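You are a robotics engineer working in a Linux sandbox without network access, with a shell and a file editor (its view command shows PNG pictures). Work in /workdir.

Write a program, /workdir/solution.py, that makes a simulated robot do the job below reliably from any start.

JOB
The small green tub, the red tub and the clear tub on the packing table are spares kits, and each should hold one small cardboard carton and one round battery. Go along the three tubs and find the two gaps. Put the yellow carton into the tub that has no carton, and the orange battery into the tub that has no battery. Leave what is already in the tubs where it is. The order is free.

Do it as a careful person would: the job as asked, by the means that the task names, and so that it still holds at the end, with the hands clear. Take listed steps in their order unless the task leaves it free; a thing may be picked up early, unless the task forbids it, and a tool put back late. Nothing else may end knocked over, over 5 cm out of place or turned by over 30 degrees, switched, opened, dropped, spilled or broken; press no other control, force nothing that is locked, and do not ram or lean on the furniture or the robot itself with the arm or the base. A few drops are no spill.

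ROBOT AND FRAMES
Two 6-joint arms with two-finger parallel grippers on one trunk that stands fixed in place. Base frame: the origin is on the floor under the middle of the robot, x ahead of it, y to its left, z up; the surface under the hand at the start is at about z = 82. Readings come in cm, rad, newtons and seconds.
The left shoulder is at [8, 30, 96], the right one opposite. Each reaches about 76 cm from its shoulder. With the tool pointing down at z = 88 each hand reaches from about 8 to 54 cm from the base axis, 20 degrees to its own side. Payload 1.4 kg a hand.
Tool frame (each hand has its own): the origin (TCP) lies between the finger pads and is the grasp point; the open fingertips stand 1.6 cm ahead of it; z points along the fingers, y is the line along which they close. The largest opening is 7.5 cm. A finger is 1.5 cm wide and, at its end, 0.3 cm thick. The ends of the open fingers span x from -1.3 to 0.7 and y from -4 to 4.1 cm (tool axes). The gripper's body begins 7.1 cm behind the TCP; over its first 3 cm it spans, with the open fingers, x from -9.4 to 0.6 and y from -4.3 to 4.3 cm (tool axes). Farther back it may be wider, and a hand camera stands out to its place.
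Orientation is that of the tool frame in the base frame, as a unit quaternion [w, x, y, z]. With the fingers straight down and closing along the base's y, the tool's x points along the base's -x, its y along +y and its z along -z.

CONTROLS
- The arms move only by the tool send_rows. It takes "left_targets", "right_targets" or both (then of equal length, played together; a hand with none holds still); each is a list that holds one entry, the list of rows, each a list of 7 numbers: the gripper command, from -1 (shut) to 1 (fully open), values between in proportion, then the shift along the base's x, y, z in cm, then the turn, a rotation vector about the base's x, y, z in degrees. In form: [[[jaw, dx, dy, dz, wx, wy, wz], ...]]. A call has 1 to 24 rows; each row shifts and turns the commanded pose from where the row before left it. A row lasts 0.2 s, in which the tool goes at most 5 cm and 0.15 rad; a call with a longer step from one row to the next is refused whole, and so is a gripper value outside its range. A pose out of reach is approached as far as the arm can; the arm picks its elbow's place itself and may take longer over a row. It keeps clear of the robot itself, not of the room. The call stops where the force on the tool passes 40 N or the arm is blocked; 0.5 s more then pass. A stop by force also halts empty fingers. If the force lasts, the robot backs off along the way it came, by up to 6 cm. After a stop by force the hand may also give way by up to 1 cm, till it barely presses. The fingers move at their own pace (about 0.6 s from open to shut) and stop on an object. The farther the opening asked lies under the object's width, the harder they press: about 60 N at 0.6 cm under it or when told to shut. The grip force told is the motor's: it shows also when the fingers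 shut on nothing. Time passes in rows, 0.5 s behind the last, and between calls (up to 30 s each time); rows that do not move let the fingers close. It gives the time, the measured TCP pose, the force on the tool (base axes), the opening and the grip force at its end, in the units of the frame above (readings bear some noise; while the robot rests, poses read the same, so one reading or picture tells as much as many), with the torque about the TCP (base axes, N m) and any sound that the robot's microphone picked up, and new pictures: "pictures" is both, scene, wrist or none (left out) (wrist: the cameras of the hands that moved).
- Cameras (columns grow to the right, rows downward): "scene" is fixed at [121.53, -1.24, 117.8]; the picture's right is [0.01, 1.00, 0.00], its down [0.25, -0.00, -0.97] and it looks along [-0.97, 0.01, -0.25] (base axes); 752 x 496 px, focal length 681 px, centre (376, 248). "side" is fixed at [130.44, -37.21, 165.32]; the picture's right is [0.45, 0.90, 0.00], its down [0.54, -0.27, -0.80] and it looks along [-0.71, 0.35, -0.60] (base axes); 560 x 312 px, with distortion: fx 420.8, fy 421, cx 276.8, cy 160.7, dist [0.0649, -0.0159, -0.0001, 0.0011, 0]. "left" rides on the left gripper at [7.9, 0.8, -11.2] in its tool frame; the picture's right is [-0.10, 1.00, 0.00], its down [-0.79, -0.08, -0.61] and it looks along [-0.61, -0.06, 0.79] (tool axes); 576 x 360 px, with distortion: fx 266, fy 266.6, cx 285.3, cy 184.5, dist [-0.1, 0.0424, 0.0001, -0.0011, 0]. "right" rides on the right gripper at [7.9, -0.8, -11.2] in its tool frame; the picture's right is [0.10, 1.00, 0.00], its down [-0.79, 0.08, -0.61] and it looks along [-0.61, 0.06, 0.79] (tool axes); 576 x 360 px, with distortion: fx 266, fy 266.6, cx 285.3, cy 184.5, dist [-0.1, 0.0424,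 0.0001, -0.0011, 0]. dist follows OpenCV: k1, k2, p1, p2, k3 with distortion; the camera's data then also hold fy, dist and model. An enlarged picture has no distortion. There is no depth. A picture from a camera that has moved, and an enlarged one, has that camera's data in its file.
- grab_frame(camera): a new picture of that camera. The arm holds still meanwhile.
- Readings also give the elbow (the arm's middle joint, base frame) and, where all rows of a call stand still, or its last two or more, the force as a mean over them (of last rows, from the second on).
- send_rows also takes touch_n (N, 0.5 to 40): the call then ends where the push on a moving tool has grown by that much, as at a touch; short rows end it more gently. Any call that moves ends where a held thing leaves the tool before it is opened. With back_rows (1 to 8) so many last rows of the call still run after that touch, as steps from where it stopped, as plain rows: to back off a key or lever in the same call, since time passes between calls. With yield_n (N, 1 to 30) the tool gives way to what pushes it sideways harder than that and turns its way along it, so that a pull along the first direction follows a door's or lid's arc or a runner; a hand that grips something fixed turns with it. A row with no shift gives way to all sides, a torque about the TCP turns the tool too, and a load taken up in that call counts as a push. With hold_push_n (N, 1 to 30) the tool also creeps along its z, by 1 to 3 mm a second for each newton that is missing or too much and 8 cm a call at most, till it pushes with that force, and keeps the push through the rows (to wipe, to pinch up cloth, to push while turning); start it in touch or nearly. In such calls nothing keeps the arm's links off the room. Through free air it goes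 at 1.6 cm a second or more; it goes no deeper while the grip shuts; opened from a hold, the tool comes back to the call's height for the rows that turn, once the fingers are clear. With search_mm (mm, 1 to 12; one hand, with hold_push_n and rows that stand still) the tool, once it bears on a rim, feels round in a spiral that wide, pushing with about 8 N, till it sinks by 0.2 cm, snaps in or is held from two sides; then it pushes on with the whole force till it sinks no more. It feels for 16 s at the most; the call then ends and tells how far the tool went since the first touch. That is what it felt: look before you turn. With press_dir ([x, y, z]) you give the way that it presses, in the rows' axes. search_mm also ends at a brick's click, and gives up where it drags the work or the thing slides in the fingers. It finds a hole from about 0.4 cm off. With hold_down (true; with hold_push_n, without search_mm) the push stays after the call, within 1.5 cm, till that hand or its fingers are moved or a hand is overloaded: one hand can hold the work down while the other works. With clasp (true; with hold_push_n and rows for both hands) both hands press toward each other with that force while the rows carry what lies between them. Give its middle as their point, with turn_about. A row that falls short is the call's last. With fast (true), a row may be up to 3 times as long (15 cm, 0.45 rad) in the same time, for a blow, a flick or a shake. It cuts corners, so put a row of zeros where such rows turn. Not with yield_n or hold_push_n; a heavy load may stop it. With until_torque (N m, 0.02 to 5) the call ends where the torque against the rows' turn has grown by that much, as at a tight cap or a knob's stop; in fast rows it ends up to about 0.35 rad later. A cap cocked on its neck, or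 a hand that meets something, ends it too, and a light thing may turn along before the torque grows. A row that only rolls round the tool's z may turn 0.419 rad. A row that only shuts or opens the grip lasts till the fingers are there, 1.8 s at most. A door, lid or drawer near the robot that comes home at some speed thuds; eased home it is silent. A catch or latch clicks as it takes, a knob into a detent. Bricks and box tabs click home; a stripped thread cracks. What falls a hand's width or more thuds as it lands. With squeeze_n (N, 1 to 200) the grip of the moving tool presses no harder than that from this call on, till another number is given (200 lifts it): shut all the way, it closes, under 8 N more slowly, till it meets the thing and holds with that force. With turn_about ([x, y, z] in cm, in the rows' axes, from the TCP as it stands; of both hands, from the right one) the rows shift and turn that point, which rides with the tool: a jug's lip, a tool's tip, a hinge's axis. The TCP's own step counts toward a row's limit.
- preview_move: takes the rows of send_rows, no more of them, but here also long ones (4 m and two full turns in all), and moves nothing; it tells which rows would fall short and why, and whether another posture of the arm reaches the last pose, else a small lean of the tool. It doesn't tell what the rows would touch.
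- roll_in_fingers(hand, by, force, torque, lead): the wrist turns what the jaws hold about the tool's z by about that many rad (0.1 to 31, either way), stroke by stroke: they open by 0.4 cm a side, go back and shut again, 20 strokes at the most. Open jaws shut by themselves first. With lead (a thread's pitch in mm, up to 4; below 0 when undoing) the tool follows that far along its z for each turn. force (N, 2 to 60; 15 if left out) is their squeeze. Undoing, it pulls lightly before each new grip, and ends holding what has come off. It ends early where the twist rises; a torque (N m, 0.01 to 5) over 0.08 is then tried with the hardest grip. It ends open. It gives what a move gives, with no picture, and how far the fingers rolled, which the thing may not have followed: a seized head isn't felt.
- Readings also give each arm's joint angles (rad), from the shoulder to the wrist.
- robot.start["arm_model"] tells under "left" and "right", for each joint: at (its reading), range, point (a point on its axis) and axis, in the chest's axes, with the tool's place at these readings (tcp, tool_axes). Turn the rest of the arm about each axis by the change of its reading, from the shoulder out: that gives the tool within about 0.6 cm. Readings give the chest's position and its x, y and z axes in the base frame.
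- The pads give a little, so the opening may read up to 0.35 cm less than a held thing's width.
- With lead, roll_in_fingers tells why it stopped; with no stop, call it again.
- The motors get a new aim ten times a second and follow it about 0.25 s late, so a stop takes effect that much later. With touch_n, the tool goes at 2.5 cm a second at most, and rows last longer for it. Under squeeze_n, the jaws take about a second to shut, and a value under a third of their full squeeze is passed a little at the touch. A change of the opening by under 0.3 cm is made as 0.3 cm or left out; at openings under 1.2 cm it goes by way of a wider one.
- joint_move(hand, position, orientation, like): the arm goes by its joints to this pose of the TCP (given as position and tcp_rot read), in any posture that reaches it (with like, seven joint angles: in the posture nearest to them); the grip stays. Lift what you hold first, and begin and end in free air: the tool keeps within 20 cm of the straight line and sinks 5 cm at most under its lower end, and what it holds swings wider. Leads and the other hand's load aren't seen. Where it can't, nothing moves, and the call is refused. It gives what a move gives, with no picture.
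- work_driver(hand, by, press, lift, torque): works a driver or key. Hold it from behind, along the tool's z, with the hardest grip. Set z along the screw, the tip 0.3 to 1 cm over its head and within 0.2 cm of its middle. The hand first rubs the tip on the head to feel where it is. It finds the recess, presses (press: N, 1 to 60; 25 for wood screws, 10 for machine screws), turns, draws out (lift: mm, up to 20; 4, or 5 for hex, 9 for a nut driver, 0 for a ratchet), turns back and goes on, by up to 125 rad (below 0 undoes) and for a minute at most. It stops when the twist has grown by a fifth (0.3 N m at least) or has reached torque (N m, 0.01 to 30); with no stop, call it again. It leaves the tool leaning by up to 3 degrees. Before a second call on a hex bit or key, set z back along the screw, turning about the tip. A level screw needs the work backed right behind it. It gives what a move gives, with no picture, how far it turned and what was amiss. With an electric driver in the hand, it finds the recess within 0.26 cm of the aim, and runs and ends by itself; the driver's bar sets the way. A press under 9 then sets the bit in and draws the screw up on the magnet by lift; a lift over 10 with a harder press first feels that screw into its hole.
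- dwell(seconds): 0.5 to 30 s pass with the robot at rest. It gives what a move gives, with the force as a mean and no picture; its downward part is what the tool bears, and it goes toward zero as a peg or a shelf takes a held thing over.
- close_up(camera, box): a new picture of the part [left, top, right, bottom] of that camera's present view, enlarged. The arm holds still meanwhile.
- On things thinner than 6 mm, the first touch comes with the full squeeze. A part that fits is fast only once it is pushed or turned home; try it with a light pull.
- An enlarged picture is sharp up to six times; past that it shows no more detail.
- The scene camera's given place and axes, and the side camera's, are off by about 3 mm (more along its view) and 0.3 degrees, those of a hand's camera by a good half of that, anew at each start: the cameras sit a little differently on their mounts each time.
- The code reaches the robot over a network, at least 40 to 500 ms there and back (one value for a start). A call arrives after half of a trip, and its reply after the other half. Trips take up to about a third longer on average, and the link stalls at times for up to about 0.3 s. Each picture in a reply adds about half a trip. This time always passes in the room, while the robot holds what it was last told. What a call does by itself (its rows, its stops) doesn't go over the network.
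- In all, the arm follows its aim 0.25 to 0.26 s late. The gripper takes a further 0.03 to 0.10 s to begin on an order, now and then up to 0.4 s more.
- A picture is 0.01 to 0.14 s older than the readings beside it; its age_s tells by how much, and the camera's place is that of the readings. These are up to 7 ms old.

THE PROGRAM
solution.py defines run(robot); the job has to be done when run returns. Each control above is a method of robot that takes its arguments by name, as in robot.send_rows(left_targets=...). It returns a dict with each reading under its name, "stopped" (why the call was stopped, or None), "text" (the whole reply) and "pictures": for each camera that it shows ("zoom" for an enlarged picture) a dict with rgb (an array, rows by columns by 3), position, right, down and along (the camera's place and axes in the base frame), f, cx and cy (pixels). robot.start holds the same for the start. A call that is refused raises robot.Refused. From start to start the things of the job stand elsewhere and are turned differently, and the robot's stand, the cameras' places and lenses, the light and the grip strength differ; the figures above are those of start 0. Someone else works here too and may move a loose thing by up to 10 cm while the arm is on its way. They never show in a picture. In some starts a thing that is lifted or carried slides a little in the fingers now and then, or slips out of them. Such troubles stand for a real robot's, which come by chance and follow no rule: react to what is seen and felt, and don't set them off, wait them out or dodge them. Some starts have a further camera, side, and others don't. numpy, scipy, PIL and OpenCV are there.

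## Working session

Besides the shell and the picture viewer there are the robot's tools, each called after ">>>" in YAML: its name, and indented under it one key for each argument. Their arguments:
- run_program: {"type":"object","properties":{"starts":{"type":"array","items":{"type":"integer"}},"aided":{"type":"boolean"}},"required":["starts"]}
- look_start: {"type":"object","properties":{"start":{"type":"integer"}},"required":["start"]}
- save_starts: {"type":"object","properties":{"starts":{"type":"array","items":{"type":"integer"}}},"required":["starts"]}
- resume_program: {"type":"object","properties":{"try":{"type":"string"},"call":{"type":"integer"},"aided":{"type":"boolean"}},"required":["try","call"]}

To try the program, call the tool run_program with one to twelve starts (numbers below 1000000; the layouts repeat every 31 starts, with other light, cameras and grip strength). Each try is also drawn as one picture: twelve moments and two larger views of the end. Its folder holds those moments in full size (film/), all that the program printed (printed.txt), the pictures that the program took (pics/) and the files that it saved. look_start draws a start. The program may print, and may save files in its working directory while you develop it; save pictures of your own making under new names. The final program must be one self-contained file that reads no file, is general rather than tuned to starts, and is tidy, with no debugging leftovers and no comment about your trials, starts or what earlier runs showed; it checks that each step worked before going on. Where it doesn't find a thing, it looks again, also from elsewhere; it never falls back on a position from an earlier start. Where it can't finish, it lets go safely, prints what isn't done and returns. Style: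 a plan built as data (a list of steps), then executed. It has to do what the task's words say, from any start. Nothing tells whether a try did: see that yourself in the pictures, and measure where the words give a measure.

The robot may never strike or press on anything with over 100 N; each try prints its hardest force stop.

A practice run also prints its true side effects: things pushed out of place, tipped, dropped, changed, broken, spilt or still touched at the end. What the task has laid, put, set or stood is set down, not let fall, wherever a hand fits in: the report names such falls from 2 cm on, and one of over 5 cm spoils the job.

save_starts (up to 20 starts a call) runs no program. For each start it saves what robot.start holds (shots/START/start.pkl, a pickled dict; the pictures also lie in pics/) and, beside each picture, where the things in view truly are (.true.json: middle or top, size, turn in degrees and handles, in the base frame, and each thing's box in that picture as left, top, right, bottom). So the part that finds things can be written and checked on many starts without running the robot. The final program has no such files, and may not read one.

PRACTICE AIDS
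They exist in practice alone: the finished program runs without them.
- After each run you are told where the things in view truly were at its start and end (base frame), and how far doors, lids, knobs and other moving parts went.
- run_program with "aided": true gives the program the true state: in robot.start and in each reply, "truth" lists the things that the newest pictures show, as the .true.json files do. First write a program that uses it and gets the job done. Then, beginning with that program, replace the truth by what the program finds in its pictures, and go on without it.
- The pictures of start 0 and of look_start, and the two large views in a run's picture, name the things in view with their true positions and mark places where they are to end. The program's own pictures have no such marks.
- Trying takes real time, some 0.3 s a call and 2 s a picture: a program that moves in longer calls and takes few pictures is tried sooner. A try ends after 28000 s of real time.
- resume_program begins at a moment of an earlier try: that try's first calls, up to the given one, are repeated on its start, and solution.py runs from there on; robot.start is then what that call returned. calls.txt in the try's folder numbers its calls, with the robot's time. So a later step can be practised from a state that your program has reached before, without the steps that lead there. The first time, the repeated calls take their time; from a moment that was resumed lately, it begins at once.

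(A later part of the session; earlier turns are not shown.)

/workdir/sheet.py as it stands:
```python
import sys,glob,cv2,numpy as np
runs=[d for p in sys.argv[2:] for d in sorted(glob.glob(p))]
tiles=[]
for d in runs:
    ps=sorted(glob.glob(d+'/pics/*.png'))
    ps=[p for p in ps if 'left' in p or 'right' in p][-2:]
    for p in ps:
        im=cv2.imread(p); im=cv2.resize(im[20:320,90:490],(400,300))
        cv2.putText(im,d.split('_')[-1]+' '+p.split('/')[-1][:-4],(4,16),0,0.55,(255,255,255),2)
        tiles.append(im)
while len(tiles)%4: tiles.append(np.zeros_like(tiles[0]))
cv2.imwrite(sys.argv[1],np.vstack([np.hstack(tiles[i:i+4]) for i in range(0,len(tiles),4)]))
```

View /workdir/v/s17.png

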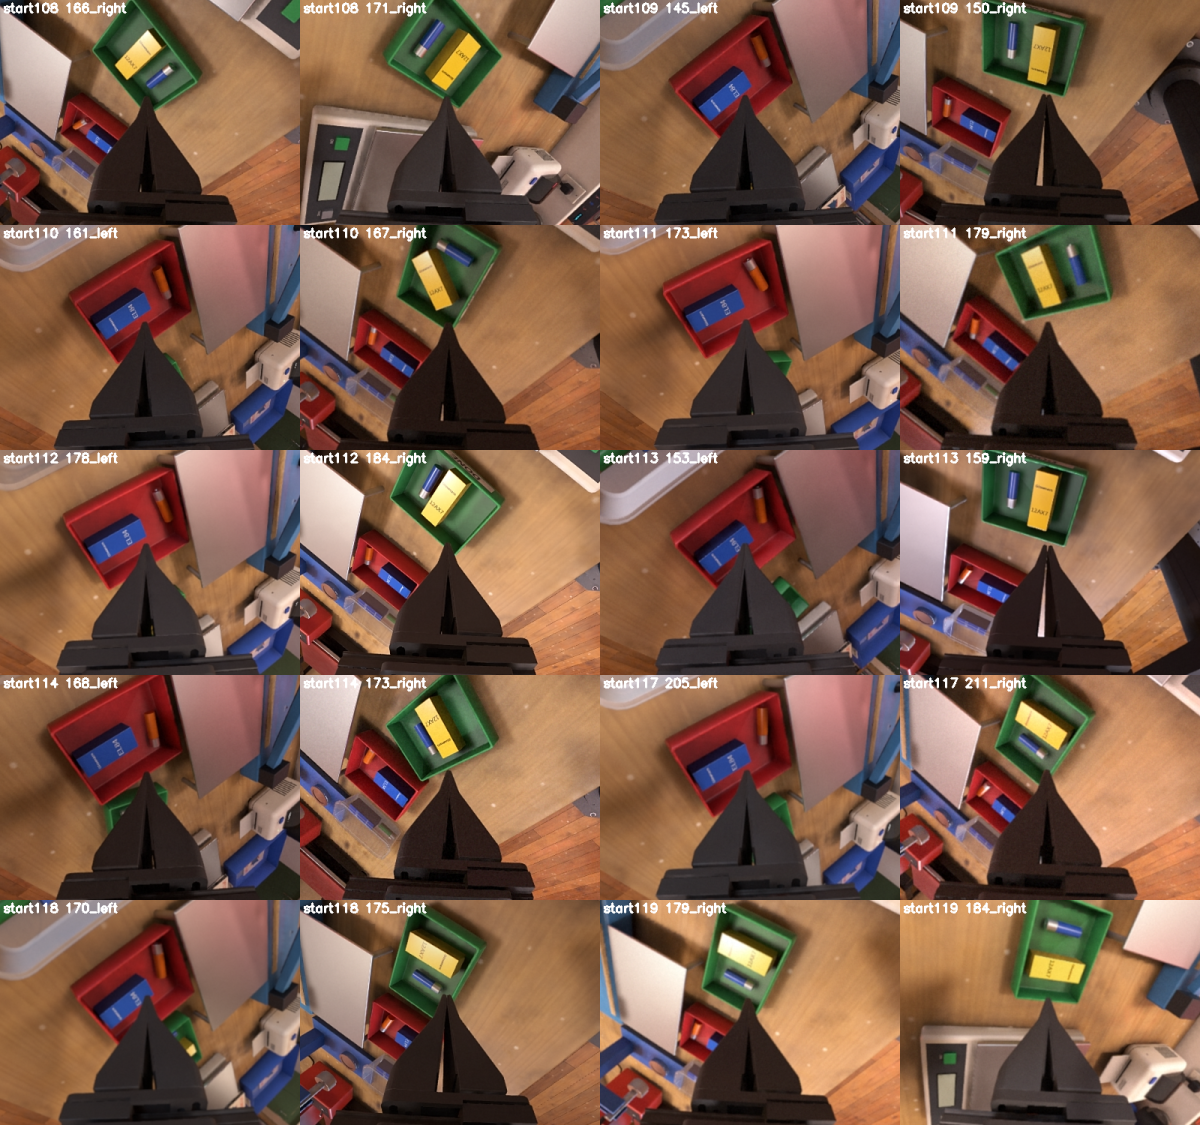

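View /workdir/v/a.png

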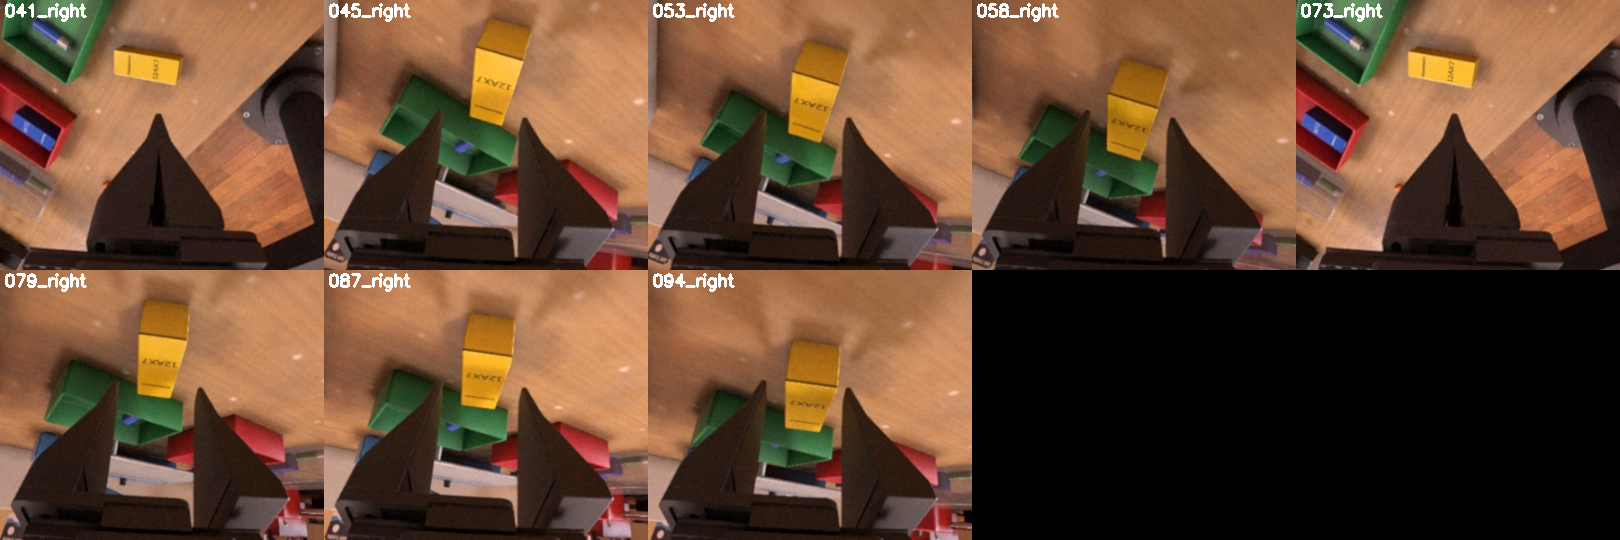

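>>> run_program:
  starts: [120,121,122,124,125,126,127,128,129]
  aided: false

```text
start 120: the program ran to its end; ended at 323 s after 130 calls; force stops 0; side effects: none; picture: runs/018_start120/film.png
truly, at the start (base frame, cm): valve carton middle [46.1, -3.5, 83.4], turned -176.0 degrees; finished badge tub middle [57.6, -4.9, 83.7], turned 94.0 degrees; rechargeable cell middle [47.0, 18.6, 82.7], turned 89.0 degrees; weak valve tub middle [61.0, 10.0, 84.0], turned 90.0 degrees; postal scale on button middle [48.7, -24.5, 85.6], slid to -0.0 (shut 0.0, open 0.2); postal scale tare button middle [48.7, -39.5, 85.6], slid to -0.0 (shut 0.0, open 0.2); rechargeable cell middle [54.6, 25.0, 83.1], turned 90.0 degrees; postal scale middle [58.0, -32.0, 83.7], turned -90.0 degrees; food box middle [59.0, 25.0, 85.0], turned -180.0 degrees; scale pan middle [61.5, -32.0, 86.6], slid to -0.0 (shut -0.2, open 0.8); valve carton middle [61.5, 25.0, 83.8], turned 90.0 degrees; valve carton middle [58.5, 10.0, 83.8], turned 90.0 degrees; packed mailer middle [51.0, -57.0, 83.5], turned -86.0 degrees; rechargeable cell middle [57.4, -1.9, 83.1], turned 94.0 degrees; stationery drawer middle [57.2, -53.7, 69.8], slid to 0.0 (shut 0.0, open 33.6); upper die middle [74.5, 32.0, 93.9], slid to 5.5 (shut -0.2, open 5.7)
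truly, at the end (base frame, cm): valve carton middle [58.4, -7.7, 83.8], turned -87.0 degrees; finished badge tub middle [57.9, -4.9, 83.7], turned 94.0 degrees; rechargeable cell middle [65.7, 11.0, 83.1], turned 12.0 degrees; weak valve tub middle [61.0, 10.0, 84.0], turned 90.0 degrees; postal scale tare button middle [48.7, -39.5, 85.6], slid to -0.0 (shut 0.0, open 0.2); postal scale on button middle [48.7, -24.5, 85.6], slid to -0.0 (shut 0.0, open 0.2); rechargeable cell middle [54.6, 25.0, 83.1], turned 90.0 degrees; postal scale middle [58.0, -32.0, 83.7], turned -90.0 degrees; scale pan middle [61.5, -32.0, 86.6], slid to -0.0 (shut -0.2, open 0.8); packed mailer middle [51.0, -57.0, 83.5], turned -86.0 degrees; food box middle [59.0, 25.0, 85.0], turned -180.0 degrees; valve carton middle [61.5, 25.0, 83.8], turned 90.0 degrees; valve carton middle [58.5, 10.0, 83.8], turned 90.0 degrees; stationery drawer middle [57.2, -53.7, 69.8], slid to 0.0 (shut 0.0, open 33.6); cd case middle [67.5, -57.0, 85.6], turned -93.0 degrees; cd case middle [67.5, -57.0, 84.6], turned -85.0 degrees
truly, parts that move: postal scale on button slides from 0 (shut) to 2 (open) mm: -0 at the start, -0 to -0 on the way, -0 at the end; postal scale tare button slides from 0 (shut) to 2 (open) mm: -0 at the start, -0 to -0 on the way, -0 at the end; scale pan slides from -2 (shut) to 8 (open) mm: -0 at the start, -0 to -0 on the way, -0 at the end; stationery drawer slides from 0 (shut) to 336 (open) mm: 0 at the start, 0 to 0 on the way, 0 at the end; upper die slides from -2 (shut) to 57 (open) mm: 55 at the start, 55 to 55 on the way, 55 at the end; mailer drawer slides from 0 (shut) to 336 (open) mm: 0 at the start, 0 to 0 on the way, 0 at the end; label printer print button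 slides from 0 (shut) to 2 (open) mm: -0 at the start, -0 to -0 on the way, -0 at the end; sealer arm turns from 14 (shut) to 0 (open) degrees: 14 at the start, 14 to 14 on the way, 14 at the end
Done: find the three tubs
Done: look into the green tub
Done: look into the red tub
Done: look into the clear tub
The green tub has no carton.
Done: find the tub that has no carton
The red tub has no battery.
Done: find the tub that has no battery
Done: put the yellow carton into its tub
Done: put the orange battery into its tub
Done: see that the yellow carton is still in its tub
Done: move the hands clear

start 121: the program ran to its end; ended at 280 s after 142 calls; force stops 0; side effects: none; picture: runs/018_start121/film.png
truly, at the start (base frame, cm): valve carton middle [52.4, 3.0, 83.4], turned -134.0 degrees; finished badge tub middle [54.7, -10.2, 83.7], turned 45.0 degrees; rechargeable cell middle [47.0, 12.8, 82.7], turned 47.0 degrees; weak valve tub middle [66.0, 10.0, 84.0], turned 90.0 degrees; postal scale on button middle [53.7, -24.5, 85.6], slid to -0.0 (shut 0.0, open 0.2); postal scale tare button middle [53.7, -39.5, 85.6], slid to -0.0 (shut 0.0, open 0.2); rechargeable cell middle [59.6, 25.0, 83.1], turned 90.0 degrees; postal scale middle [63.0, -32.0, 83.7], turned -90.0 degrees; food box middle [64.0, 25.0, 85.0], turned -180.0 degrees; scale pan middle [66.5, -32.0, 86.6], slid to -0.0 (shut -0.2, open 0.8); valve carton middle [66.5, 25.0, 83.8], turned 90.0 degrees; rechargeable cell middle [56.8, -8.1, 83.1], turned 45.0 degrees; valve carton middle [63.5, 10.0, 83.8], turned 90.0 degrees; packed mailer middle [56.0, -57.0, 83.5], turned -86.0 degrees; stationery drawer middle [62.2, -53.7, 69.8], slid to 0.0 (shut 0.0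, open 33.6); mailer drawer middle [62.2, 5.0, 69.8], slid to 0.0 (shut 0.0, open 33.6)
truly, at the end (base frame, cm): valve carton middle [53.4, -11.8, 83.8], turned 45.0 degrees; finished badge tub middle [54.7, -10.2, 83.7], turned 45.0 degrees; rechargeable cell middle [71.6, 11.2, 83.1], turned -4.0 degrees; weak valve tub middle [66.0, 10.0, 84.0], turned 90.0 degrees; postal scale tare button middle [53.7, -39.5, 85.6], slid to -0.0 (shut 0.0, open 0.2); postal scale on button middle [53.7, -24.5, 85.6], slid to -0.0 (shut 0.0, open 0.2); rechargeable cell middle [59.6, 25.0, 83.1], turned 90.0 degrees; postal scale middle [63.0, -32.0, 83.7], turned -90.0 degrees; packed mailer middle [56.0, -57.0, 83.5], turned -86.0 degrees; food box middle [64.0, 25.0, 85.0], turned -180.0 degrees; scale pan middle [66.5, -32.0, 86.6], slid to -0.0 (shut -0.2, open 0.8); valve carton middle [66.5, 25.0, 83.8], turned 90.0 degrees; rechargeable cell middle [56.8, -8.1, 83.1], turned 45.0 degrees; valve carton middle [63.4, 10.0, 83.8], turned 90.0 degrees
truly, parts that move: postal scale on button slides from 0 (shut) to 2 (open) mm: -0 at the start, -0 to -0 on the way, -0 at the end; postal scale tare button slides from 0 (shut) to 2 (open) mm: -0 at the start, -0 to -0 on the way, -0 at the end; scale pan slides from -2 (shut) to 8 (open) mm: -0 at the start, -0 to -0 on the way, -0 at the end; stationery drawer slides from 0 (shut) to 336 (open) mm: 0 at the start, 0 to 0 on the way, 0 at the end; mailer drawer slides from 0 (shut) to 336 (open) mm: 0 at the start, 0 to 0 on the way, 0 at the end; badge drawer slides from 0 (shut) to 336 (open) mm: 0 at the start, 0 to 0 on the way, 0 at the end; badge press lever turns from 55 (shut) to 0 (open) degrees: 55 at the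 start, 55 to 55 on the way, 55 at the end; upper die slides from -2 (shut) to 57 (open) mm: 55 at the start, 55 to 55 on the way, 55 at the end
Done: find the three tubs
Done: look into the green tub
Done: look into the red tub
Done: look into the clear tub
The green tub has no carton.
Done: find the tub that has no carton
The red tub has no battery.
Done: find the tub that has no battery
Done: put the yellow carton into its tub
Done: put the orange battery into its tub
Done: see that the yellow carton is still in its tub
Done: move the hands clear

start 122: the program ran to its end; ended at 328 s after 137 calls; force stops 0; side effects: none; picture: runs/018_start122/film.png
truly, at the start (base frame, cm): valve carton middle [49.9, -11.0, 83.4], turned -126.0 degrees; finished badge tub middle [61.0, -3.0, 83.7], turned 90.0 degrees; rechargeable cell middle [41.3, 19.2, 82.7], turned 40.0 degrees; weak valve tub middle [61.0, 15.0, 84.0], turned 90.0 degrees; postal scale tare button middle [48.7, -34.5, 85.6], slid to -0.0 (shut 0.0, open 0.2); postal scale on button middle [48.7, -19.5, 85.6], slid to -0.0 (shut 0.0, open 0.2); rechargeable cell middle [54.6, 30.0, 83.1], turned 90.0 degrees; postal scale middle [58.0, -27.0, 83.7], turned -90.0 degrees; food box middle [59.0, 30.0, 85.0], turned -180.0 degrees; valve carton middle [61.5, 30.0, 83.8], turned 90.0 degrees; scale pan middle [61.5, -27.0, 86.6], slid to -0.0 (shut -0.2, open 0.8); valve carton middle [58.5, 15.0, 83.8], turned 90.0 degrees; packed mailer middle [51.0, -52.0, 83.5], turned -86.0 degrees; stationery drawer middle [57.2, -48.7, 69.8], slid to 0.0 (shut 0.0, open 33.6); mailer drawer middle [57.2, 10.0, 69.8], slid to 0.0 (shut 0.0, open 33.6); cd case middle [67.5, -52.0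, 85.6], turned -93.0 degrees
truly, at the end (base frame, cm): valve carton middle [61.5, -5.2, 83.8], turned -87.0 degrees; finished badge tub middle [61.1, -2.9, 83.7], turned 90.0 degrees; rechargeable cell middle [66.3, 16.1, 83.1], turned 6.0 degrees; weak valve tub middle [61.0, 15.0, 84.0], turned 90.0 degrees; postal scale tare button middle [48.7, -34.5, 85.6], slid to -0.0 (shut 0.0, open 0.2); postal scale on button middle [48.7, -19.5, 85.6], slid to -0.0 (shut 0.0, open 0.2); rechargeable cell middle [54.6, 30.0, 83.1], turned 90.0 degrees; packed mailer middle [51.0, -52.0, 83.5], turned -86.0 degrees; postal scale middle [58.0, -27.0, 83.7], turned -90.0 degrees; food box middle [59.0, 30.0, 85.0], turned -180.0 degrees; scale pan middle [61.5, -27.0, 86.6], slid to -0.0 (shut -0.2, open 0.8); valve carton middle [61.5, 30.0, 83.8], turned 90.0 degrees; valve carton middle [58.5, 15.0, 83.8], turned 90.0 degrees; stationery drawer middle [57.2, -48.7, 69.8], slid to 0.0 (shut 0.0, open 33.6); self inking stamp middle [49.0, -70.0, 85.7], turned -90.0 degrees; cd case middle [67.5, -52.0, 85.6], turned -93.0 degrees
truly, parts that move: postal scale tare button slides from 0 (shut) to 2 (open) mm: -0 at the start, -0 to -0 on the way, -0 at the end; postal scale on button slides from 0 (shut) to 2 (open) mm: -0 at the start, -0 to -0 on the way, -0 at the end; scale pan slides from -2 (shut) to 8 (open) mm: -0 at the start, -0 to -0 on the way, -0 at the end; stationery drawer slides from 0 (shut) to 336 (open) mm: 0 at the start, 0 to 0 on the way, 0 at the end; mailer drawer slides from 0 (shut) to 336 (open) mm: 0 at the start, 0 to 0 on the way, 0 at the end; upper die slides from -2 (shut) to 57 (open) mm: 55 at the start, 55 to 55 on the way, 55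 at the end; sealer arm turns from 14 (shut) to 0 (open) degrees: 14 at the start, 14 to 14 on the way, 14 at the end; badge press lever turns from 55 (shut) to 0 (open) degrees: 55 at the start, 55 to 55 on the way, 55 at the end
Done: find the three tubs
Done: look into the green tub
Done: look into the red tub
Done: look into the clear tub
The green tub has no carton.
Done: find the tub that has no carton
The red tub has no battery.
Done: find the tub that has no battery
Done: put the yellow carton into its tub
Done: put the orange battery into its tub
Done: see that the yellow carton is still in its tub
Done: move the hands clear

start 124: the program ran to its end; ended at 289 s after 144 calls; force stops 0; side effects: none; picture: runs/018_start124/film.png
truly, at the start (base frame, cm): valve carton middle [50.7, -4.9, 83.4], turned 104.0 degrees; finished badge tub middle [61.0, -3.0, 83.7], turned 90.0 degrees; rechargeable cell middle [47.7, 12.9, 82.7], turned -116.0 degrees; weak valve tub middle [61.0, 15.0, 84.0], turned 90.0 degrees; postal scale tare button middle [48.7, -34.5, 85.6], slid to -0.0 (shut 0.0, open 0.2); postal scale on button middle [48.7, -19.5, 85.6], slid to -0.0 (shut 0.0, open 0.2); rechargeable cell middle [54.6, 30.0, 83.1], turned 90.0 degrees; postal scale middle [58.0, -27.0, 83.7], turned -90.0 degrees; food box middle [59.0, 30.0, 85.0], turned -180.0 degrees; scale pan middle [61.5, -27.0, 86.6], slid to -0.0 (shut -0.2, open 0.8); valve carton middle [61.5, 30.0, 83.8], turned 90.0 degrees; valve carton middle [58.5, 15.0, 83.8], turned 90.0 degrees; packed mailer middle [51.0, -52.0, 83.5], turned -86.0 degrees; stationery drawer middle [57.2, -48.7, 69.8], slid to 0.0 (shut 0.0, open 33.6); mailer drawer middle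 [57.2, 10.0, 69.8], slid to 0.0 (shut 0.0, open 33.6); cd case middle [67.5, -52.0, 85.6], turned -93.0 degrees
truly, at the end (base frame, cm): valve carton middle [61.1, -5.1, 83.8], turned 90.0 degrees; finished badge tub middle [61.2, -3.1, 83.7], turned 90.0 degrees; rechargeable cell middle [66.5, 15.8, 83.1], turned -169.0 degrees; weak valve tub middle [61.2, 14.9, 84.0], turned 90.0 degrees; postal scale tare button middle [48.7, -34.5, 85.6], slid to -0.0 (shut 0.0, open 0.2); postal scale on button middle [48.7, -19.5, 85.6], slid to -0.0 (shut 0.0, open 0.2); rechargeable cell middle [54.6, 30.0, 83.1], turned 90.0 degrees; packed mailer middle [51.0, -52.0, 83.5], turned -86.0 degrees; postal scale middle [58.0, -27.0, 83.7], turned -90.0 degrees; food box middle [59.0, 30.0, 85.0], turned -180.0 degrees; scale pan middle [61.5, -27.0, 86.6], slid to -0.0 (shut -0.2, open 0.8); valve carton middle [61.5, 30.0, 83.8], turned 90.0 degrees; valve carton middle [58.6, 14.9, 83.8], turned 90.0 degrees; stationery drawer middle [57.2, -48.7, 69.8], slid to 0.0 (shut 0.0, open 33.6); self inking stamp middle [49.0, -70.0, 85.7], turned -90.0 degrees; cd case middle [67.5, -52.0, 85.6], turned -93.0 degrees
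truly, parts that move: postal scale tare button slides from 0 (shut) to 2 (open) mm: -0 at the start, -0 to -0 on the way, -0 at the end; postal scale on button slides from 0 (shut) to 2 (open) mm: -0 at the start, -0 to -0 on the way, -0 at the end; scale pan slides from -2 (shut) to 8 (open) mm: -0 at the start, -0 to -0 on the way, -0 at the end; stationery drawer slides from 0 (shut) to 336 (open) mm: 0 at the start, 0 to 0 on the way, 0 at the end; mailer drawer slides from 0 (shut) to 336 (open) mm: 0 at the start, 0 to 0 on the way, 0 at the end; sealer arm turns from 14 (shut) to 0 (open) degrees: 14 at the start, 14 to 14 on the way, 14 at the end; upper die slides from -2 (shut) to 57 (open) mm: 55 at the start, 55 to 55 on the way, 55 at the end; label printer print button slides from 0 (shut) to 2 (open) mm: -0 at the start, -0 to -0 on the way, -0 at the end
Done: find the three tubs
Done: look into the green tub
Done: look into the red tub
Done: look into the clear tub
The green tub has no carton.
Done: find the tub that has no carton
The red tub has no battery.
Done: find the tub that has no battery
Done: put the yellow carton into its tub
Done: put the orange battery into its tub
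Done: see that the yellow carton is still in its tub
Done: move the hands clear

start 125: the program ran to its end; ended at 308 s after 130 calls; force stops 0; side effects: none; picture: runs/018_start125/film.png
truly, at the start (base frame, cm): valve carton middle [50.6, -10.1, 83.4], turned -120.0 degrees; finished badge tub middle [60.1, 1.5, 83.7], turned -163.0 degrees; rechargeable cell middle [47.8, 19.5, 82.7], turned 115.0 degrees; weak valve tub middle [66.0, 15.0, 84.0], turned 90.0 degrees; postal scale tare button middle [53.7, -34.5, 85.6], slid to -0.0 (shut 0.0, open 0.2); postal scale on button middle [53.7, -19.5, 85.6], slid to -0.0 (shut 0.0, open 0.2); rechargeable cell middle [59.6, 30.0, 83.1], turned 90.0 degrees; postal scale middle [63.0, -27.0, 83.7], turned -90.0 degrees; food box middle [64.0, 30.0, 85.0], turned -180.0 degrees; valve carton middle [66.5, 30.0, 83.8], turned 90.0 degrees; scale pan middle [66.5, -27.0, 86.6], slid to -0.0 (shut -0.2, open 0.8); packed mailer middle [56.0, -52.0, 83.5], turned -86.0 degrees; valve carton middle [63.5, 15.0, 83.8], turned 90.0 degrees; stationery drawer middle [62.2, -48.7, 69.8], slid to 0.0 (shut 0.0, open 33.6); rechargeable cell middle [57.2, 0.6, 83.1], turned -163.0 degrees; mailer drawer middle [62.2, 10.0, 69.8], slid to 0.0 (shut 0.0, open 33.6)
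truly, at the end (base frame, cm): valve carton middle [61.8, 1.6, 83.8], turned -160.0 degrees; finished badge tub middle [60.4, 1.4, 83.7], turned -163.0 degrees; rechargeable cell middle [71.0, 16.2, 83.1], turned 154.0 degrees; weak valve tub middle [66.0, 15.0, 84.0], turned 90.0 degrees; postal scale tare button middle [53.7, -34.5, 85.6], slid to -0.0 (shut 0.0, open 0.2); postal scale on button middle [53.7, -19.5, 85.6], slid to -0.0 (shut 0.0, open 0.2); rechargeable cell middle [59.6, 30.0, 83.1], turned 90.0 degrees; packed mailer middle [56.0, -52.0, 83.5], turned -86.0 degrees; postal scale middle [63.0, -27.0, 83.7], turned -90.0 degrees; food box middle [64.0, 30.0, 85.0], turned -180.0 degrees; scale pan middle [66.5, -27.0, 86.6], slid to -0.0 (shut -0.2, open 0.8); valve carton middle [66.5, 30.0, 83.8], turned 90.0 degrees; valve carton middle [63.5, 15.0, 83.8], turned 90.0 degrees; stationery drawer middle [62.2, -48.7, 69.8], slid to 0.0 (shut 0.0, open 33.6); self inking stamp middle [54.0, -70.0, 85.7], turned -90.0 degrees
truly, parts that move: postal scale tare button slides from 0 (shut) to 2 (open) mm: -0 at the start, -0 to -0 on the way, -0 at the end; postal scale on button slides from 0 (shut) to 2 (open) mm: -0 at the start, -0 to -0 on the way, -0 at the end; scale pan slides from -2 (shut) to 8 (open) mm: -0 at the start, -0 to -0 on the way, -0 at the end; stationery drawer slides from 0 (shut) to 336 (open) mm: 0 at the start, 0 to 0 on the way, 0 at the end; mailer drawer slides from 0 (shut) to 336 (open) mm: 0 at the start, 0 to 0 on the way, 0 at the end; badge press lever turns from 55 (shut) to 0 (open) degrees: 55 at the start, 55 to 55 on the way, 55 at the end; upper die slides from -2 (shut) to 57 (open) mm: 55 at the start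, 55 to 55 on the way, 55 at the end; sealer arm turns from 14 (shut) to 0 (open) degrees: 14 at the start, 14 to 14 on the way, 14 at the end
Done: find the three tubs
Done: look into the green tub
Done: look into the red tub
Done: look into the clear tub
The green tub has no carton.
Done: find the tub that has no carton
The red tub has no battery.
Done: find the tub that has no battery
Done: put the yellow carton into its tub
Done: put the orange battery into its tub
Done: see that the yellow carton is still in its tub
Done: move the hands clear

start 126: the program ran to its end; ended at 340 s after 139 calls; force stops 0; side effects: none; picture: runs/018_start126/film.png
truly, at the start (base frame, cm): valve carton middle [47.4, 5.0, 83.4], turned 108.0 degrees; finished badge tub middle [58.4, -8.9, 83.7], turned 69.0 degrees; rechargeable cell middle [42.8, 20.2, 82.7], turned -9.0 degrees; weak valve tub middle [61.0, 10.0, 84.0], turned 90.0 degrees; postal scale on button middle [48.7, -24.5, 85.6], slid to -0.0 (shut 0.0, open 0.2); postal scale tare button middle [48.7, -39.5, 85.6], slid to -0.0 (shut 0.0, open 0.2); rechargeable cell middle [54.6, 25.0, 83.1], turned 90.0 degrees; postal scale middle [58.0, -32.0, 83.7], turned -90.0 degrees; food box middle [59.0, 25.0, 85.0], turned -180.0 degrees; scale pan middle [61.5, -32.0, 86.6], slid to -0.0 (shut -0.2, open 0.8); valve carton middle [61.5, 25.0, 83.8], turned 90.0 degrees; valve carton middle [58.5, 10.0, 83.8], turned 90.0 degrees; packed mailer middle [51.0, -57.0, 83.5], turned -86.0 degrees; rechargeable cell middle [59.4, -6.1, 83.1], turned 69.0 degrees; stationery drawer middle [57.2, -53.7, 69.8], slid to 0.0 (shut 0.0, open 33.6); upper die middle [74.5, 32.0, 93.9], slid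 to 5.5 (shut -0.2, open 5.7)
truly, at the end (base frame, cm): valve carton middle [58.3, -10.2, 83.8], turned 69.0 degrees; finished badge tub middle [58.4, -8.9, 83.7], turned 70.0 degrees; rechargeable cell middle [65.0, 10.9, 83.1], turned 155.0 degrees; weak valve tub middle [61.0, 10.0, 84.0], turned 90.0 degrees; postal scale tare button middle [48.7, -39.5, 85.6], slid to -0.0 (shut 0.0, open 0.2); postal scale on button middle [48.7, -24.5, 85.6], slid to -0.0 (shut 0.0, open 0.2); rechargeable cell middle [54.6, 25.0, 83.1], turned 90.0 degrees; postal scale middle [58.0, -32.0, 83.7], turned -90.0 degrees; food box middle [59.0, 25.0, 85.0], turned -180.0 degrees; scale pan middle [61.5, -32.0, 86.6], slid to -0.0 (shut -0.2, open 0.8); packed mailer middle [51.0, -57.0, 83.5], turned -86.0 degrees; valve carton middle [61.5, 25.0, 83.8], turned 90.0 degrees; valve carton middle [58.5, 10.0, 83.8], turned 90.0 degrees; stationery drawer middle [57.2, -53.7, 69.8], slid to 0.0 (shut 0.0, open 33.6); rechargeable cell middle [59.5, -6.1, 83.1], turned 70.0 degrees; upper die middle [74.5, 32.0, 93.9], slid to 5.5 (shut -0.2, open 5.7)
truly, parts that move: postal scale on button slides from 0 (shut) to 2 (open) mm: -0 at the start, -0 to -0 on the way, -0 at the end; postal scale tare button slides from 0 (shut) to 2 (open) mm: -0 at the start, -0 to -0 on the way, -0 at the end; scale pan slides from -2 (shut) to 8 (open) mm: -0 at the start, -0 to -0 on the way, -0 at the end; stationery drawer slides from 0 (shut) to 336 (open) mm: 0 at the start, 0 to 0 on the way, 0 at the end; upper die slides from -2 (shut) to 57 (open) mm: 55 at the start, 55 to 55 on the way, 55 at the end; mailer drawer slides from 0 (shut) to 336 (open) mm: 0 at the start, 0 to 0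 on the way, 0 at the end; sealer arm turns from 14 (shut) to 0 (open) degrees: 14 at the start, 14 to 14 on the way, 14 at the end; sealer timer knob turns from 0 (shut) to 150 (open) degrees: 75 at the start, 75 to 75 on the way, 75 at the end
Done: find the three tubs
Done: look into the green tub
Done: look into the red tub
Done: look into the clear tub
The green tub has no carton.
Done: find the tub that has no carton
The red tub has no battery.
Done: find the tub that has no battery
Done: put the yellow carton into its tub
Done: put the orange battery into its tub
Done: see that the yellow carton is still in its tub
Done: move the hands clear

start 127: the program ran to its end; ended at 336 s after 143 calls; force stops 0; side effects: none; picture: runs/018_start127/film.png
truly, at the start (base frame, cm): valve carton middle [53.3, -12.8, 83.4], turned 27.0 degrees; finished badge tub middle [64.4, -5.0, 83.7], turned -82.0 degrees; rechargeable cell middle [48.7, 13.6, 82.7], turned 78.0 degrees; weak valve tub middle [66.0, 10.0, 84.0], turned 90.0 degrees; postal scale on button middle [53.7, -24.5, 85.6], slid to -0.0 (shut 0.0, open 0.2); postal scale tare button middle [53.7, -39.5, 85.6], slid to -0.0 (shut 0.0, open 0.2); rechargeable cell middle [59.6, 25.0, 83.1], turned 90.0 degrees; postal scale middle [63.0, -32.0, 83.7], turned -90.0 degrees; food box middle [64.0, 25.0, 85.0], turned -180.0 degrees; scale pan middle [66.5, -32.0, 86.6], slid to -0.0 (shut -0.2, open 0.8); valve carton middle [66.5, 25.0, 83.8], turned 90.0 degrees; valve carton middle [63.5, 10.0, 83.8], turned 90.0 degrees; packed mailer middle [56.0, -57.0, 83.5], turned -86.0 degrees; rechargeable cell middle [64.8, -8.0, 83.1], turned -82.0 degrees; stationery drawer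 middle [62.2, -53.7, 69.8], slid to 0.0 (shut 0.0, open 33.6); mailer drawer middle [62.2, 5.0, 69.8], slid to 0.0 (shut 0.0, open 33.6)
truly, at the end (base frame, cm): valve carton middle [64.7, -3.9, 83.8], turned 99.0 degrees; finished badge tub middle [64.7, -4.9, 83.7], turned -82.0 degrees; rechargeable cell middle [70.7, 10.2, 83.1], turned 147.0 degrees; weak valve tub middle [66.0, 10.0, 84.0], turned 90.0 degrees; postal scale tare button middle [53.7, -39.5, 85.6], slid to -0.0 (shut 0.0, open 0.2); postal scale on button middle [53.7, -24.5, 85.6], slid to -0.0 (shut 0.0, open 0.2); rechargeable cell middle [59.6, 25.0, 83.1], turned 90.0 degrees; postal scale middle [63.0, -32.0, 83.7], turned -90.0 degrees; packed mailer middle [56.0, -57.0, 83.5], turned -86.0 degrees; food box middle [64.0, 25.0, 85.0], turned -180.0 degrees; scale pan middle [66.5, -32.0, 86.6], slid to -0.0 (shut -0.2, open 0.8); valve carton middle [66.5, 25.0, 83.8], turned 90.0 degrees; valve carton middle [63.5, 10.0, 83.8], turned 90.0 degrees; stationery drawer middle [62.2, -53.7, 69.8], slid to 0.0 (shut 0.0, open 33.6)
truly, parts that move: postal scale on button slides from 0 (shut) to 2 (open) mm: -0 at the start, -0 to -0 on the way, -0 at the end; postal scale tare button slides from 0 (shut) to 2 (open) mm: -0 at the start, -0 to -0 on the way, -0 at the end; scale pan slides from -2 (shut) to 8 (open) mm: -0 at the start, -0 to -0 on the way, -0 at the end; stationery drawer slides from 0 (shut) to 336 (open) mm: 0 at the start, 0 to 0 on the way, 0 at the end; mailer drawer slides from 0 (shut) to 336 (open) mm: 0 at the start, 0 to 0 on the way, 0 at the end; upper die slides from -2 (shut) to 57 (open) mm: 55 at the start, 55 to 55 on the way, 55 at the end; badge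 drawer slides from 0 (shut) to 336 (open) mm: 0 at the start, 0 to 0 on the way, 0 at the end; sealer arm turns from 14 (shut) to 0 (open) degrees: 14 at the start, 14 to 14 on the way, 14 at the end
Done: find the three tubs
Done: look into the green tub
Done: look into the red tub
Done: look into the clear tub
The green tub has no carton.
Done: find the tub that has no carton
The red tub has no battery.
Done: find the tub that has no battery
Done: put the yellow carton into its tub
Done: put the orange battery into its tub
Done: see that the yellow carton is still in its tub
Done: move the hands clear

start 128: the program ran to its end; ended at 318 s after 152 calls; force stops 0; side effects: none; picture: runs/018_start128/film.png
truly, at the start (base frame, cm): valve carton middle [46.9, -1.7, 83.4], turned 146.0 degrees; finished badge tub middle [58.9, -12.5, 83.7], turned 67.0 degrees; rechargeable cell middle [42.8, 16.9, 82.7], turned 164.0 degrees; weak valve tub middle [61.0, 5.0, 84.0], turned 90.0 degrees; postal scale on button middle [48.7, -29.5, 85.6], slid to -0.0 (shut 0.0, open 0.2); postal scale tare button middle [48.7, -44.5, 85.6], slid to -0.0 (shut 0.0, open 0.2); rechargeable cell middle [54.6, 20.0, 83.1], turned 90.0 degrees; postal scale middle [58.0, -37.0, 83.7], turned -90.0 degrees; food box middle [59.0, 20.0, 85.0], turned -180.0 degrees; scale pan middle [61.5, -37.0, 86.6], slid to -0.0 (shut -0.2, open 0.8); valve carton middle [61.5, 20.0, 83.8], turned 90.0 degrees; rechargeable cell middle [60.1, -9.7, 83.1], turned 67.0 degrees; valve carton middle [58.5, 5.0, 83.8], turned 90.0 degrees; packed mailer middle [51.0, -62.0, 83.5], turned -86.0 degrees; upper die middle [74.5, 27.0, 93.9], slid to 5.5 (shut -0.2, open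 5.7); stationery drawer middle [57.2, -58.7, 69.8], slid to 0.0 (shut 0.0, open 33.6)
truly, at the end (base frame, cm): valve carton middle [58.4, -14.8, 83.8], turned 68.0 degrees; finished badge tub middle [58.9, -12.5, 83.7], turned 67.0 degrees; rechargeable cell middle [66.3, 6.0, 83.1], turned -18.0 degrees; weak valve tub middle [61.1, 5.0, 84.0], turned 90.0 degrees; postal scale on button middle [48.7, -29.5, 85.6], slid to -0.0 (shut 0.0, open 0.2); postal scale tare button middle [48.7, -44.5, 85.6], slid to -0.0 (shut 0.0, open 0.2); postal scale middle [58.0, -37.0, 83.7], turned -90.0 degrees; rechargeable cell middle [54.6, 20.0, 83.1], turned 90.0 degrees; scale pan middle [61.5, -37.0, 86.6], slid to -0.0 (shut -0.2, open 0.8); food box middle [59.0, 20.0, 85.0], turned -180.0 degrees; packed mailer middle [51.0, -62.0, 83.5], turned -86.0 degrees; valve carton middle [61.5, 20.0, 83.8], turned 90.0 degrees; rechargeable cell middle [60.1, -9.7, 83.1], turned 67.0 degrees; valve carton middle [58.6, 5.0, 83.8], turned 90.0 degrees; stationery drawer middle [57.2, -58.7, 69.8], slid to 0.0 (shut 0.0, open 33.6)
truly, parts that move: postal scale on button slides from 0 (shut) to 2 (open) mm: -0 at the start, -0 to -0 on the way, -0 at the end; postal scale tare button slides from 0 (shut) to 2 (open) mm: -0 at the start, -0 to -0 on the way, -0 at the end; scale pan slides from -2 (shut) to 8 (open) mm: -0 at the start, -0 to -0 on the way, -0 at the end; upper die slides from -2 (shut) to 57 (open) mm: 55 at the start, 55 to 55 on the way, 55 at the end; stationery drawer slides from 0 (shut) to 336 (open) mm: 0 at the start, 0 to 0 on the way, 0 at the end; badge drawer slides from 0 (shut) to 336 (open) mm: 0 at the start, 0 to 0 on the way, 0 at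 the end; mailer drawer slides from 0 (shut) to 336 (open) mm: 0 at the start, 0 to 0 on the way, 0 at the end; badge press lever turns from 55 (shut) to 0 (open) degrees: 55 at the start, 55 to 55 on the way, 55 at the end
Done: find the three tubs
Done: look into the green tub
Done: look into the red tub
Done: look into the clear tub
The green tub has no carton.
Done: find the tub that has no carton
The red tub has no battery.
Done: find the tub that has no battery
Done: put the yellow carton into its tub
Trouble: the orange battery is not where it was
Done: put the orange battery into its tub
Done: see that the yellow carton is still in its tub
Done: move the hands clear

start 129: the program ran to its end; ended at 335 s after 150 calls; force stops 0; side effects: none; picture: runs/018_start129/film.png
truly, at the start (base frame, cm): valve carton middle [40.5, -13.9, 83.4], turned 87.0 degrees; finished badge tub middle [58.9, -8.7, 83.7], turned -5.0 degrees; rechargeable cell middle [49.9, 8.9, 82.7], turned -73.0 degrees; weak valve tub middle [61.0, 10.0, 84.0], turned 90.0 degrees; postal scale on button middle [48.7, -24.5, 85.6], slid to -0.0 (shut 0.0, open 0.2); postal scale tare button middle [48.7, -39.5, 85.6], slid to -0.0 (shut 0.0, open 0.2); rechargeable cell middle [54.6, 25.0, 83.1], turned 90.0 degrees; postal scale middle [58.0, -32.0, 83.7], turned -90.0 degrees; food box middle [59.0, 25.0, 85.0], turned -180.0 degrees; scale pan middle [61.5, -32.0, 86.6], slid to -0.0 (shut -0.2, open 0.8); valve carton middle [61.5, 25.0, 83.8], turned 90.0 degrees; valve carton middle [58.5, 10.0, 83.8], turned 90.0 degrees; packed mailer middle [51.0, -57.0, 83.5], turned -86.0 degrees; rechargeable cell middle [61.9, -9.0, 83.1], turned -5.0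 degrees; stationery drawer middle [57.2, -53.7, 69.8], slid to 0.0 (shut 0.0, open 33.6); upper die middle [74.5, 32.0, 93.9], slid to 5.5 (shut -0.2, open 5.7)
truly, at the end (base frame, cm): valve carton middle [56.8, -7.5, 83.8], turned 175.0 degrees; finished badge tub middle [59.0, -8.6, 83.7], turned -6.0 degrees; rechargeable cell middle [65.5, 8.5, 83.1], turned -37.0 degrees; weak valve tub middle [60.9, 10.2, 84.0], turned 90.0 degrees; postal scale tare button middle [48.7, -39.5, 85.6], slid to -0.0 (shut 0.0, open 0.2); postal scale on button middle [48.7, -24.5, 85.6], slid to -0.0 (shut 0.0, open 0.2); rechargeable cell middle [54.6, 25.0, 83.1], turned 90.0 degrees; postal scale middle [58.0, -32.0, 83.7], turned -90.0 degrees; packed mailer middle [51.0, -57.0, 83.5], turned -86.0 degrees; food box middle [59.0, 25.0, 85.0], turned -180.0 degrees; scale pan middle [61.5, -32.0, 86.6], slid to -0.0 (shut -0.2, open 0.8); valve carton middle [61.5, 25.0, 83.8], turned 90.0 degrees; valve carton middle [58.3, 10.3, 83.8], turned 90.0 degrees; stationery drawer middle [57.2, -53.7, 69.8], slid to 0.0 (shut 0.0, open 33.6); rechargeable cell middle [62.0, -8.8, 83.1], turned -6.0 degrees; cd case middle [67.5, -57.0, 85.6], turned -93.0 degrees
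truly, parts that move: postal scale on button slides from 0 (shut) to 2 (open) mm: -0 at the start, -0 to -0 on the way, -0 at the end; postal scale tare button slides from 0 (shut) to 2 (open) mm: -0 at the start, -0 to -0 on the way, -0 at the end; scale pan slides from -2 (shut) to 8 (open) mm: -0 at the start, -0 to -0 on the way, -0 at the end; stationery drawer slides from 0 (shut) to 336 (open) mm: 0 at the start, 0 to 0 on the way, 0 at the end; upper die slides from -2 (shut) to 57 (open) mm: 55 at the start, 55 to 55 on the way, 55 at the end; mailer drawer slides from 0 (shut) to 336 (open) mm: 0 at the start, 0 to 0 on the way, 0 at the end; label printer print button slides from 0 (shut) to 2 (open) mm: -0 at the start, -0 to -0 on the way, -0 at the end; sealer arm turns from 14 (shut) to 0 (open) degrees: 14 at the start, 14 to 14 on the way, 14 at the end
Done: find the three tubs
Done: look into the green tub
Done: look into the red tub
Done: look into the clear tub
The green tub has no carton.
Done: find the tub that has no carton
The red tub has no battery.
Done: find the tub that has no battery
Done: put the yellow carton into its tub
Done: put the orange battery into its tub
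Done: see that the yellow carton is still in its tub
Done: move the hands clear
```

```bash
cd /workdir; python sheet.py v/s18.png 'runs/018_*'; python -c "
import cv2; im=cv2.imread('v/s18.png'); cv2.imwrite('v/s18.png',cv2.resize(im,None,fx=0.75,fy=0.75,interpolation=cv2.INTER_AREA))"; cmp solution.py runs/018_start129/solution.py && cmp solution.py runs/017_start108/solution.py && echo same; grep -n -E "^(import|from) " solution.py; grep -h "Trouble\|NOT DONE" runs/01[78]_*/printed.txt | sort | uniq -c
```

```text
same
5:import collections
6:import functools
7:import itertools
8:from collections.abc import Callable
9:from dataclasses import dataclass, replace
11:import cv2
12:import numpy as np
13:from scipy.linalg import block_diag
14:from scipy.optimize import least_squares
15:from scipy.spatial import ConvexHull
16:from scipy.spatial.transform import Rotation
      1 Trouble: the fingers shut to 3.1 cm, which is not the width of the yellow carton
      2 Trouble: the orange battery is not where it was
      1 Trouble: the yellow carton is not where it was
      1 Trouble: the yellow carton or the green tub has shifted
```

View /workdir/v/s18.png

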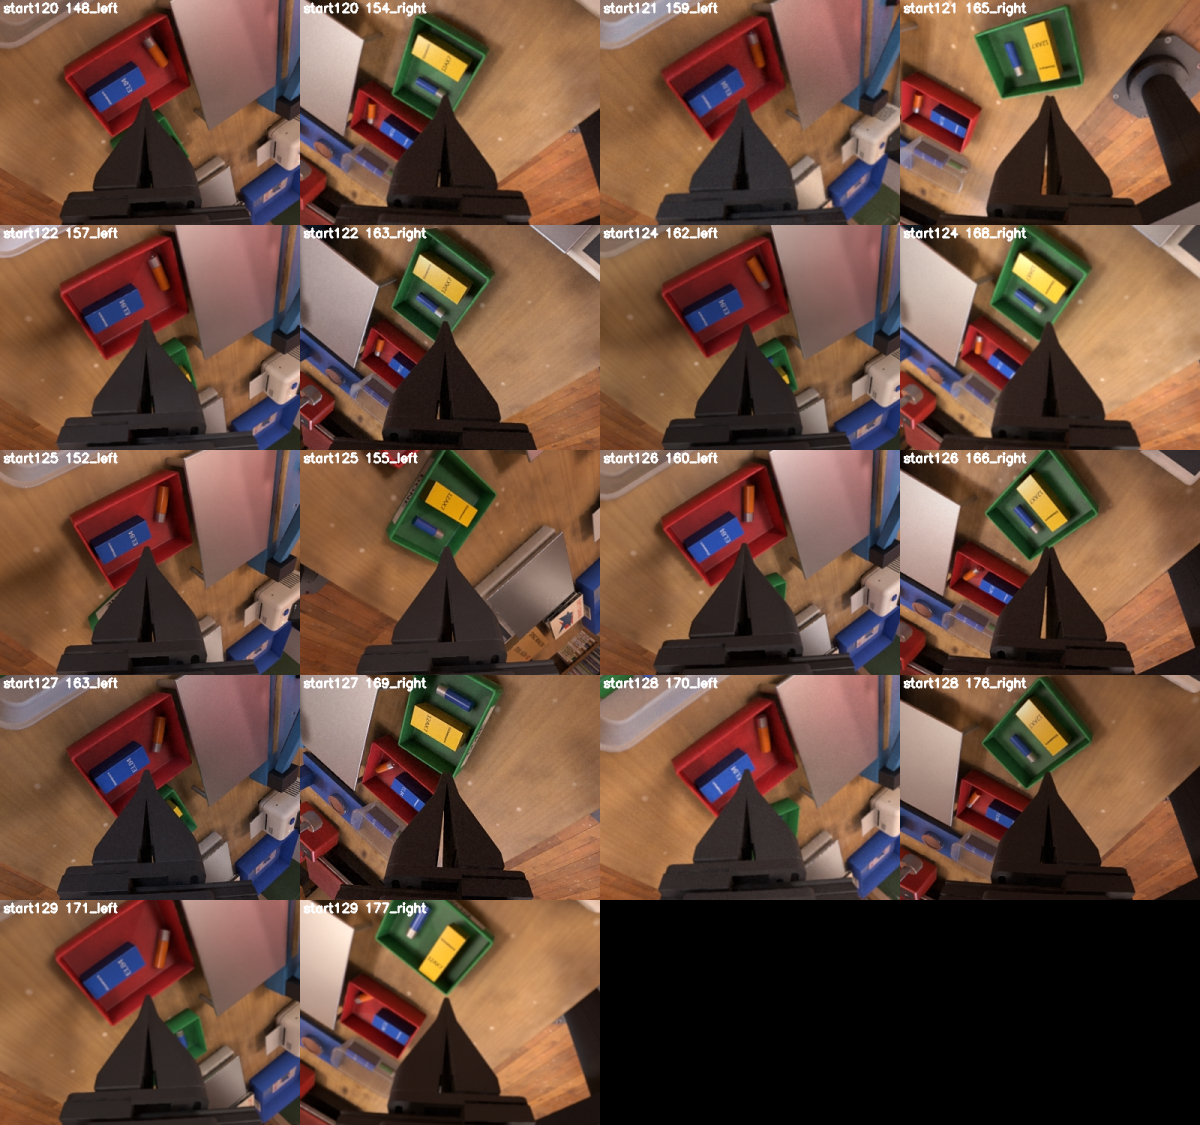

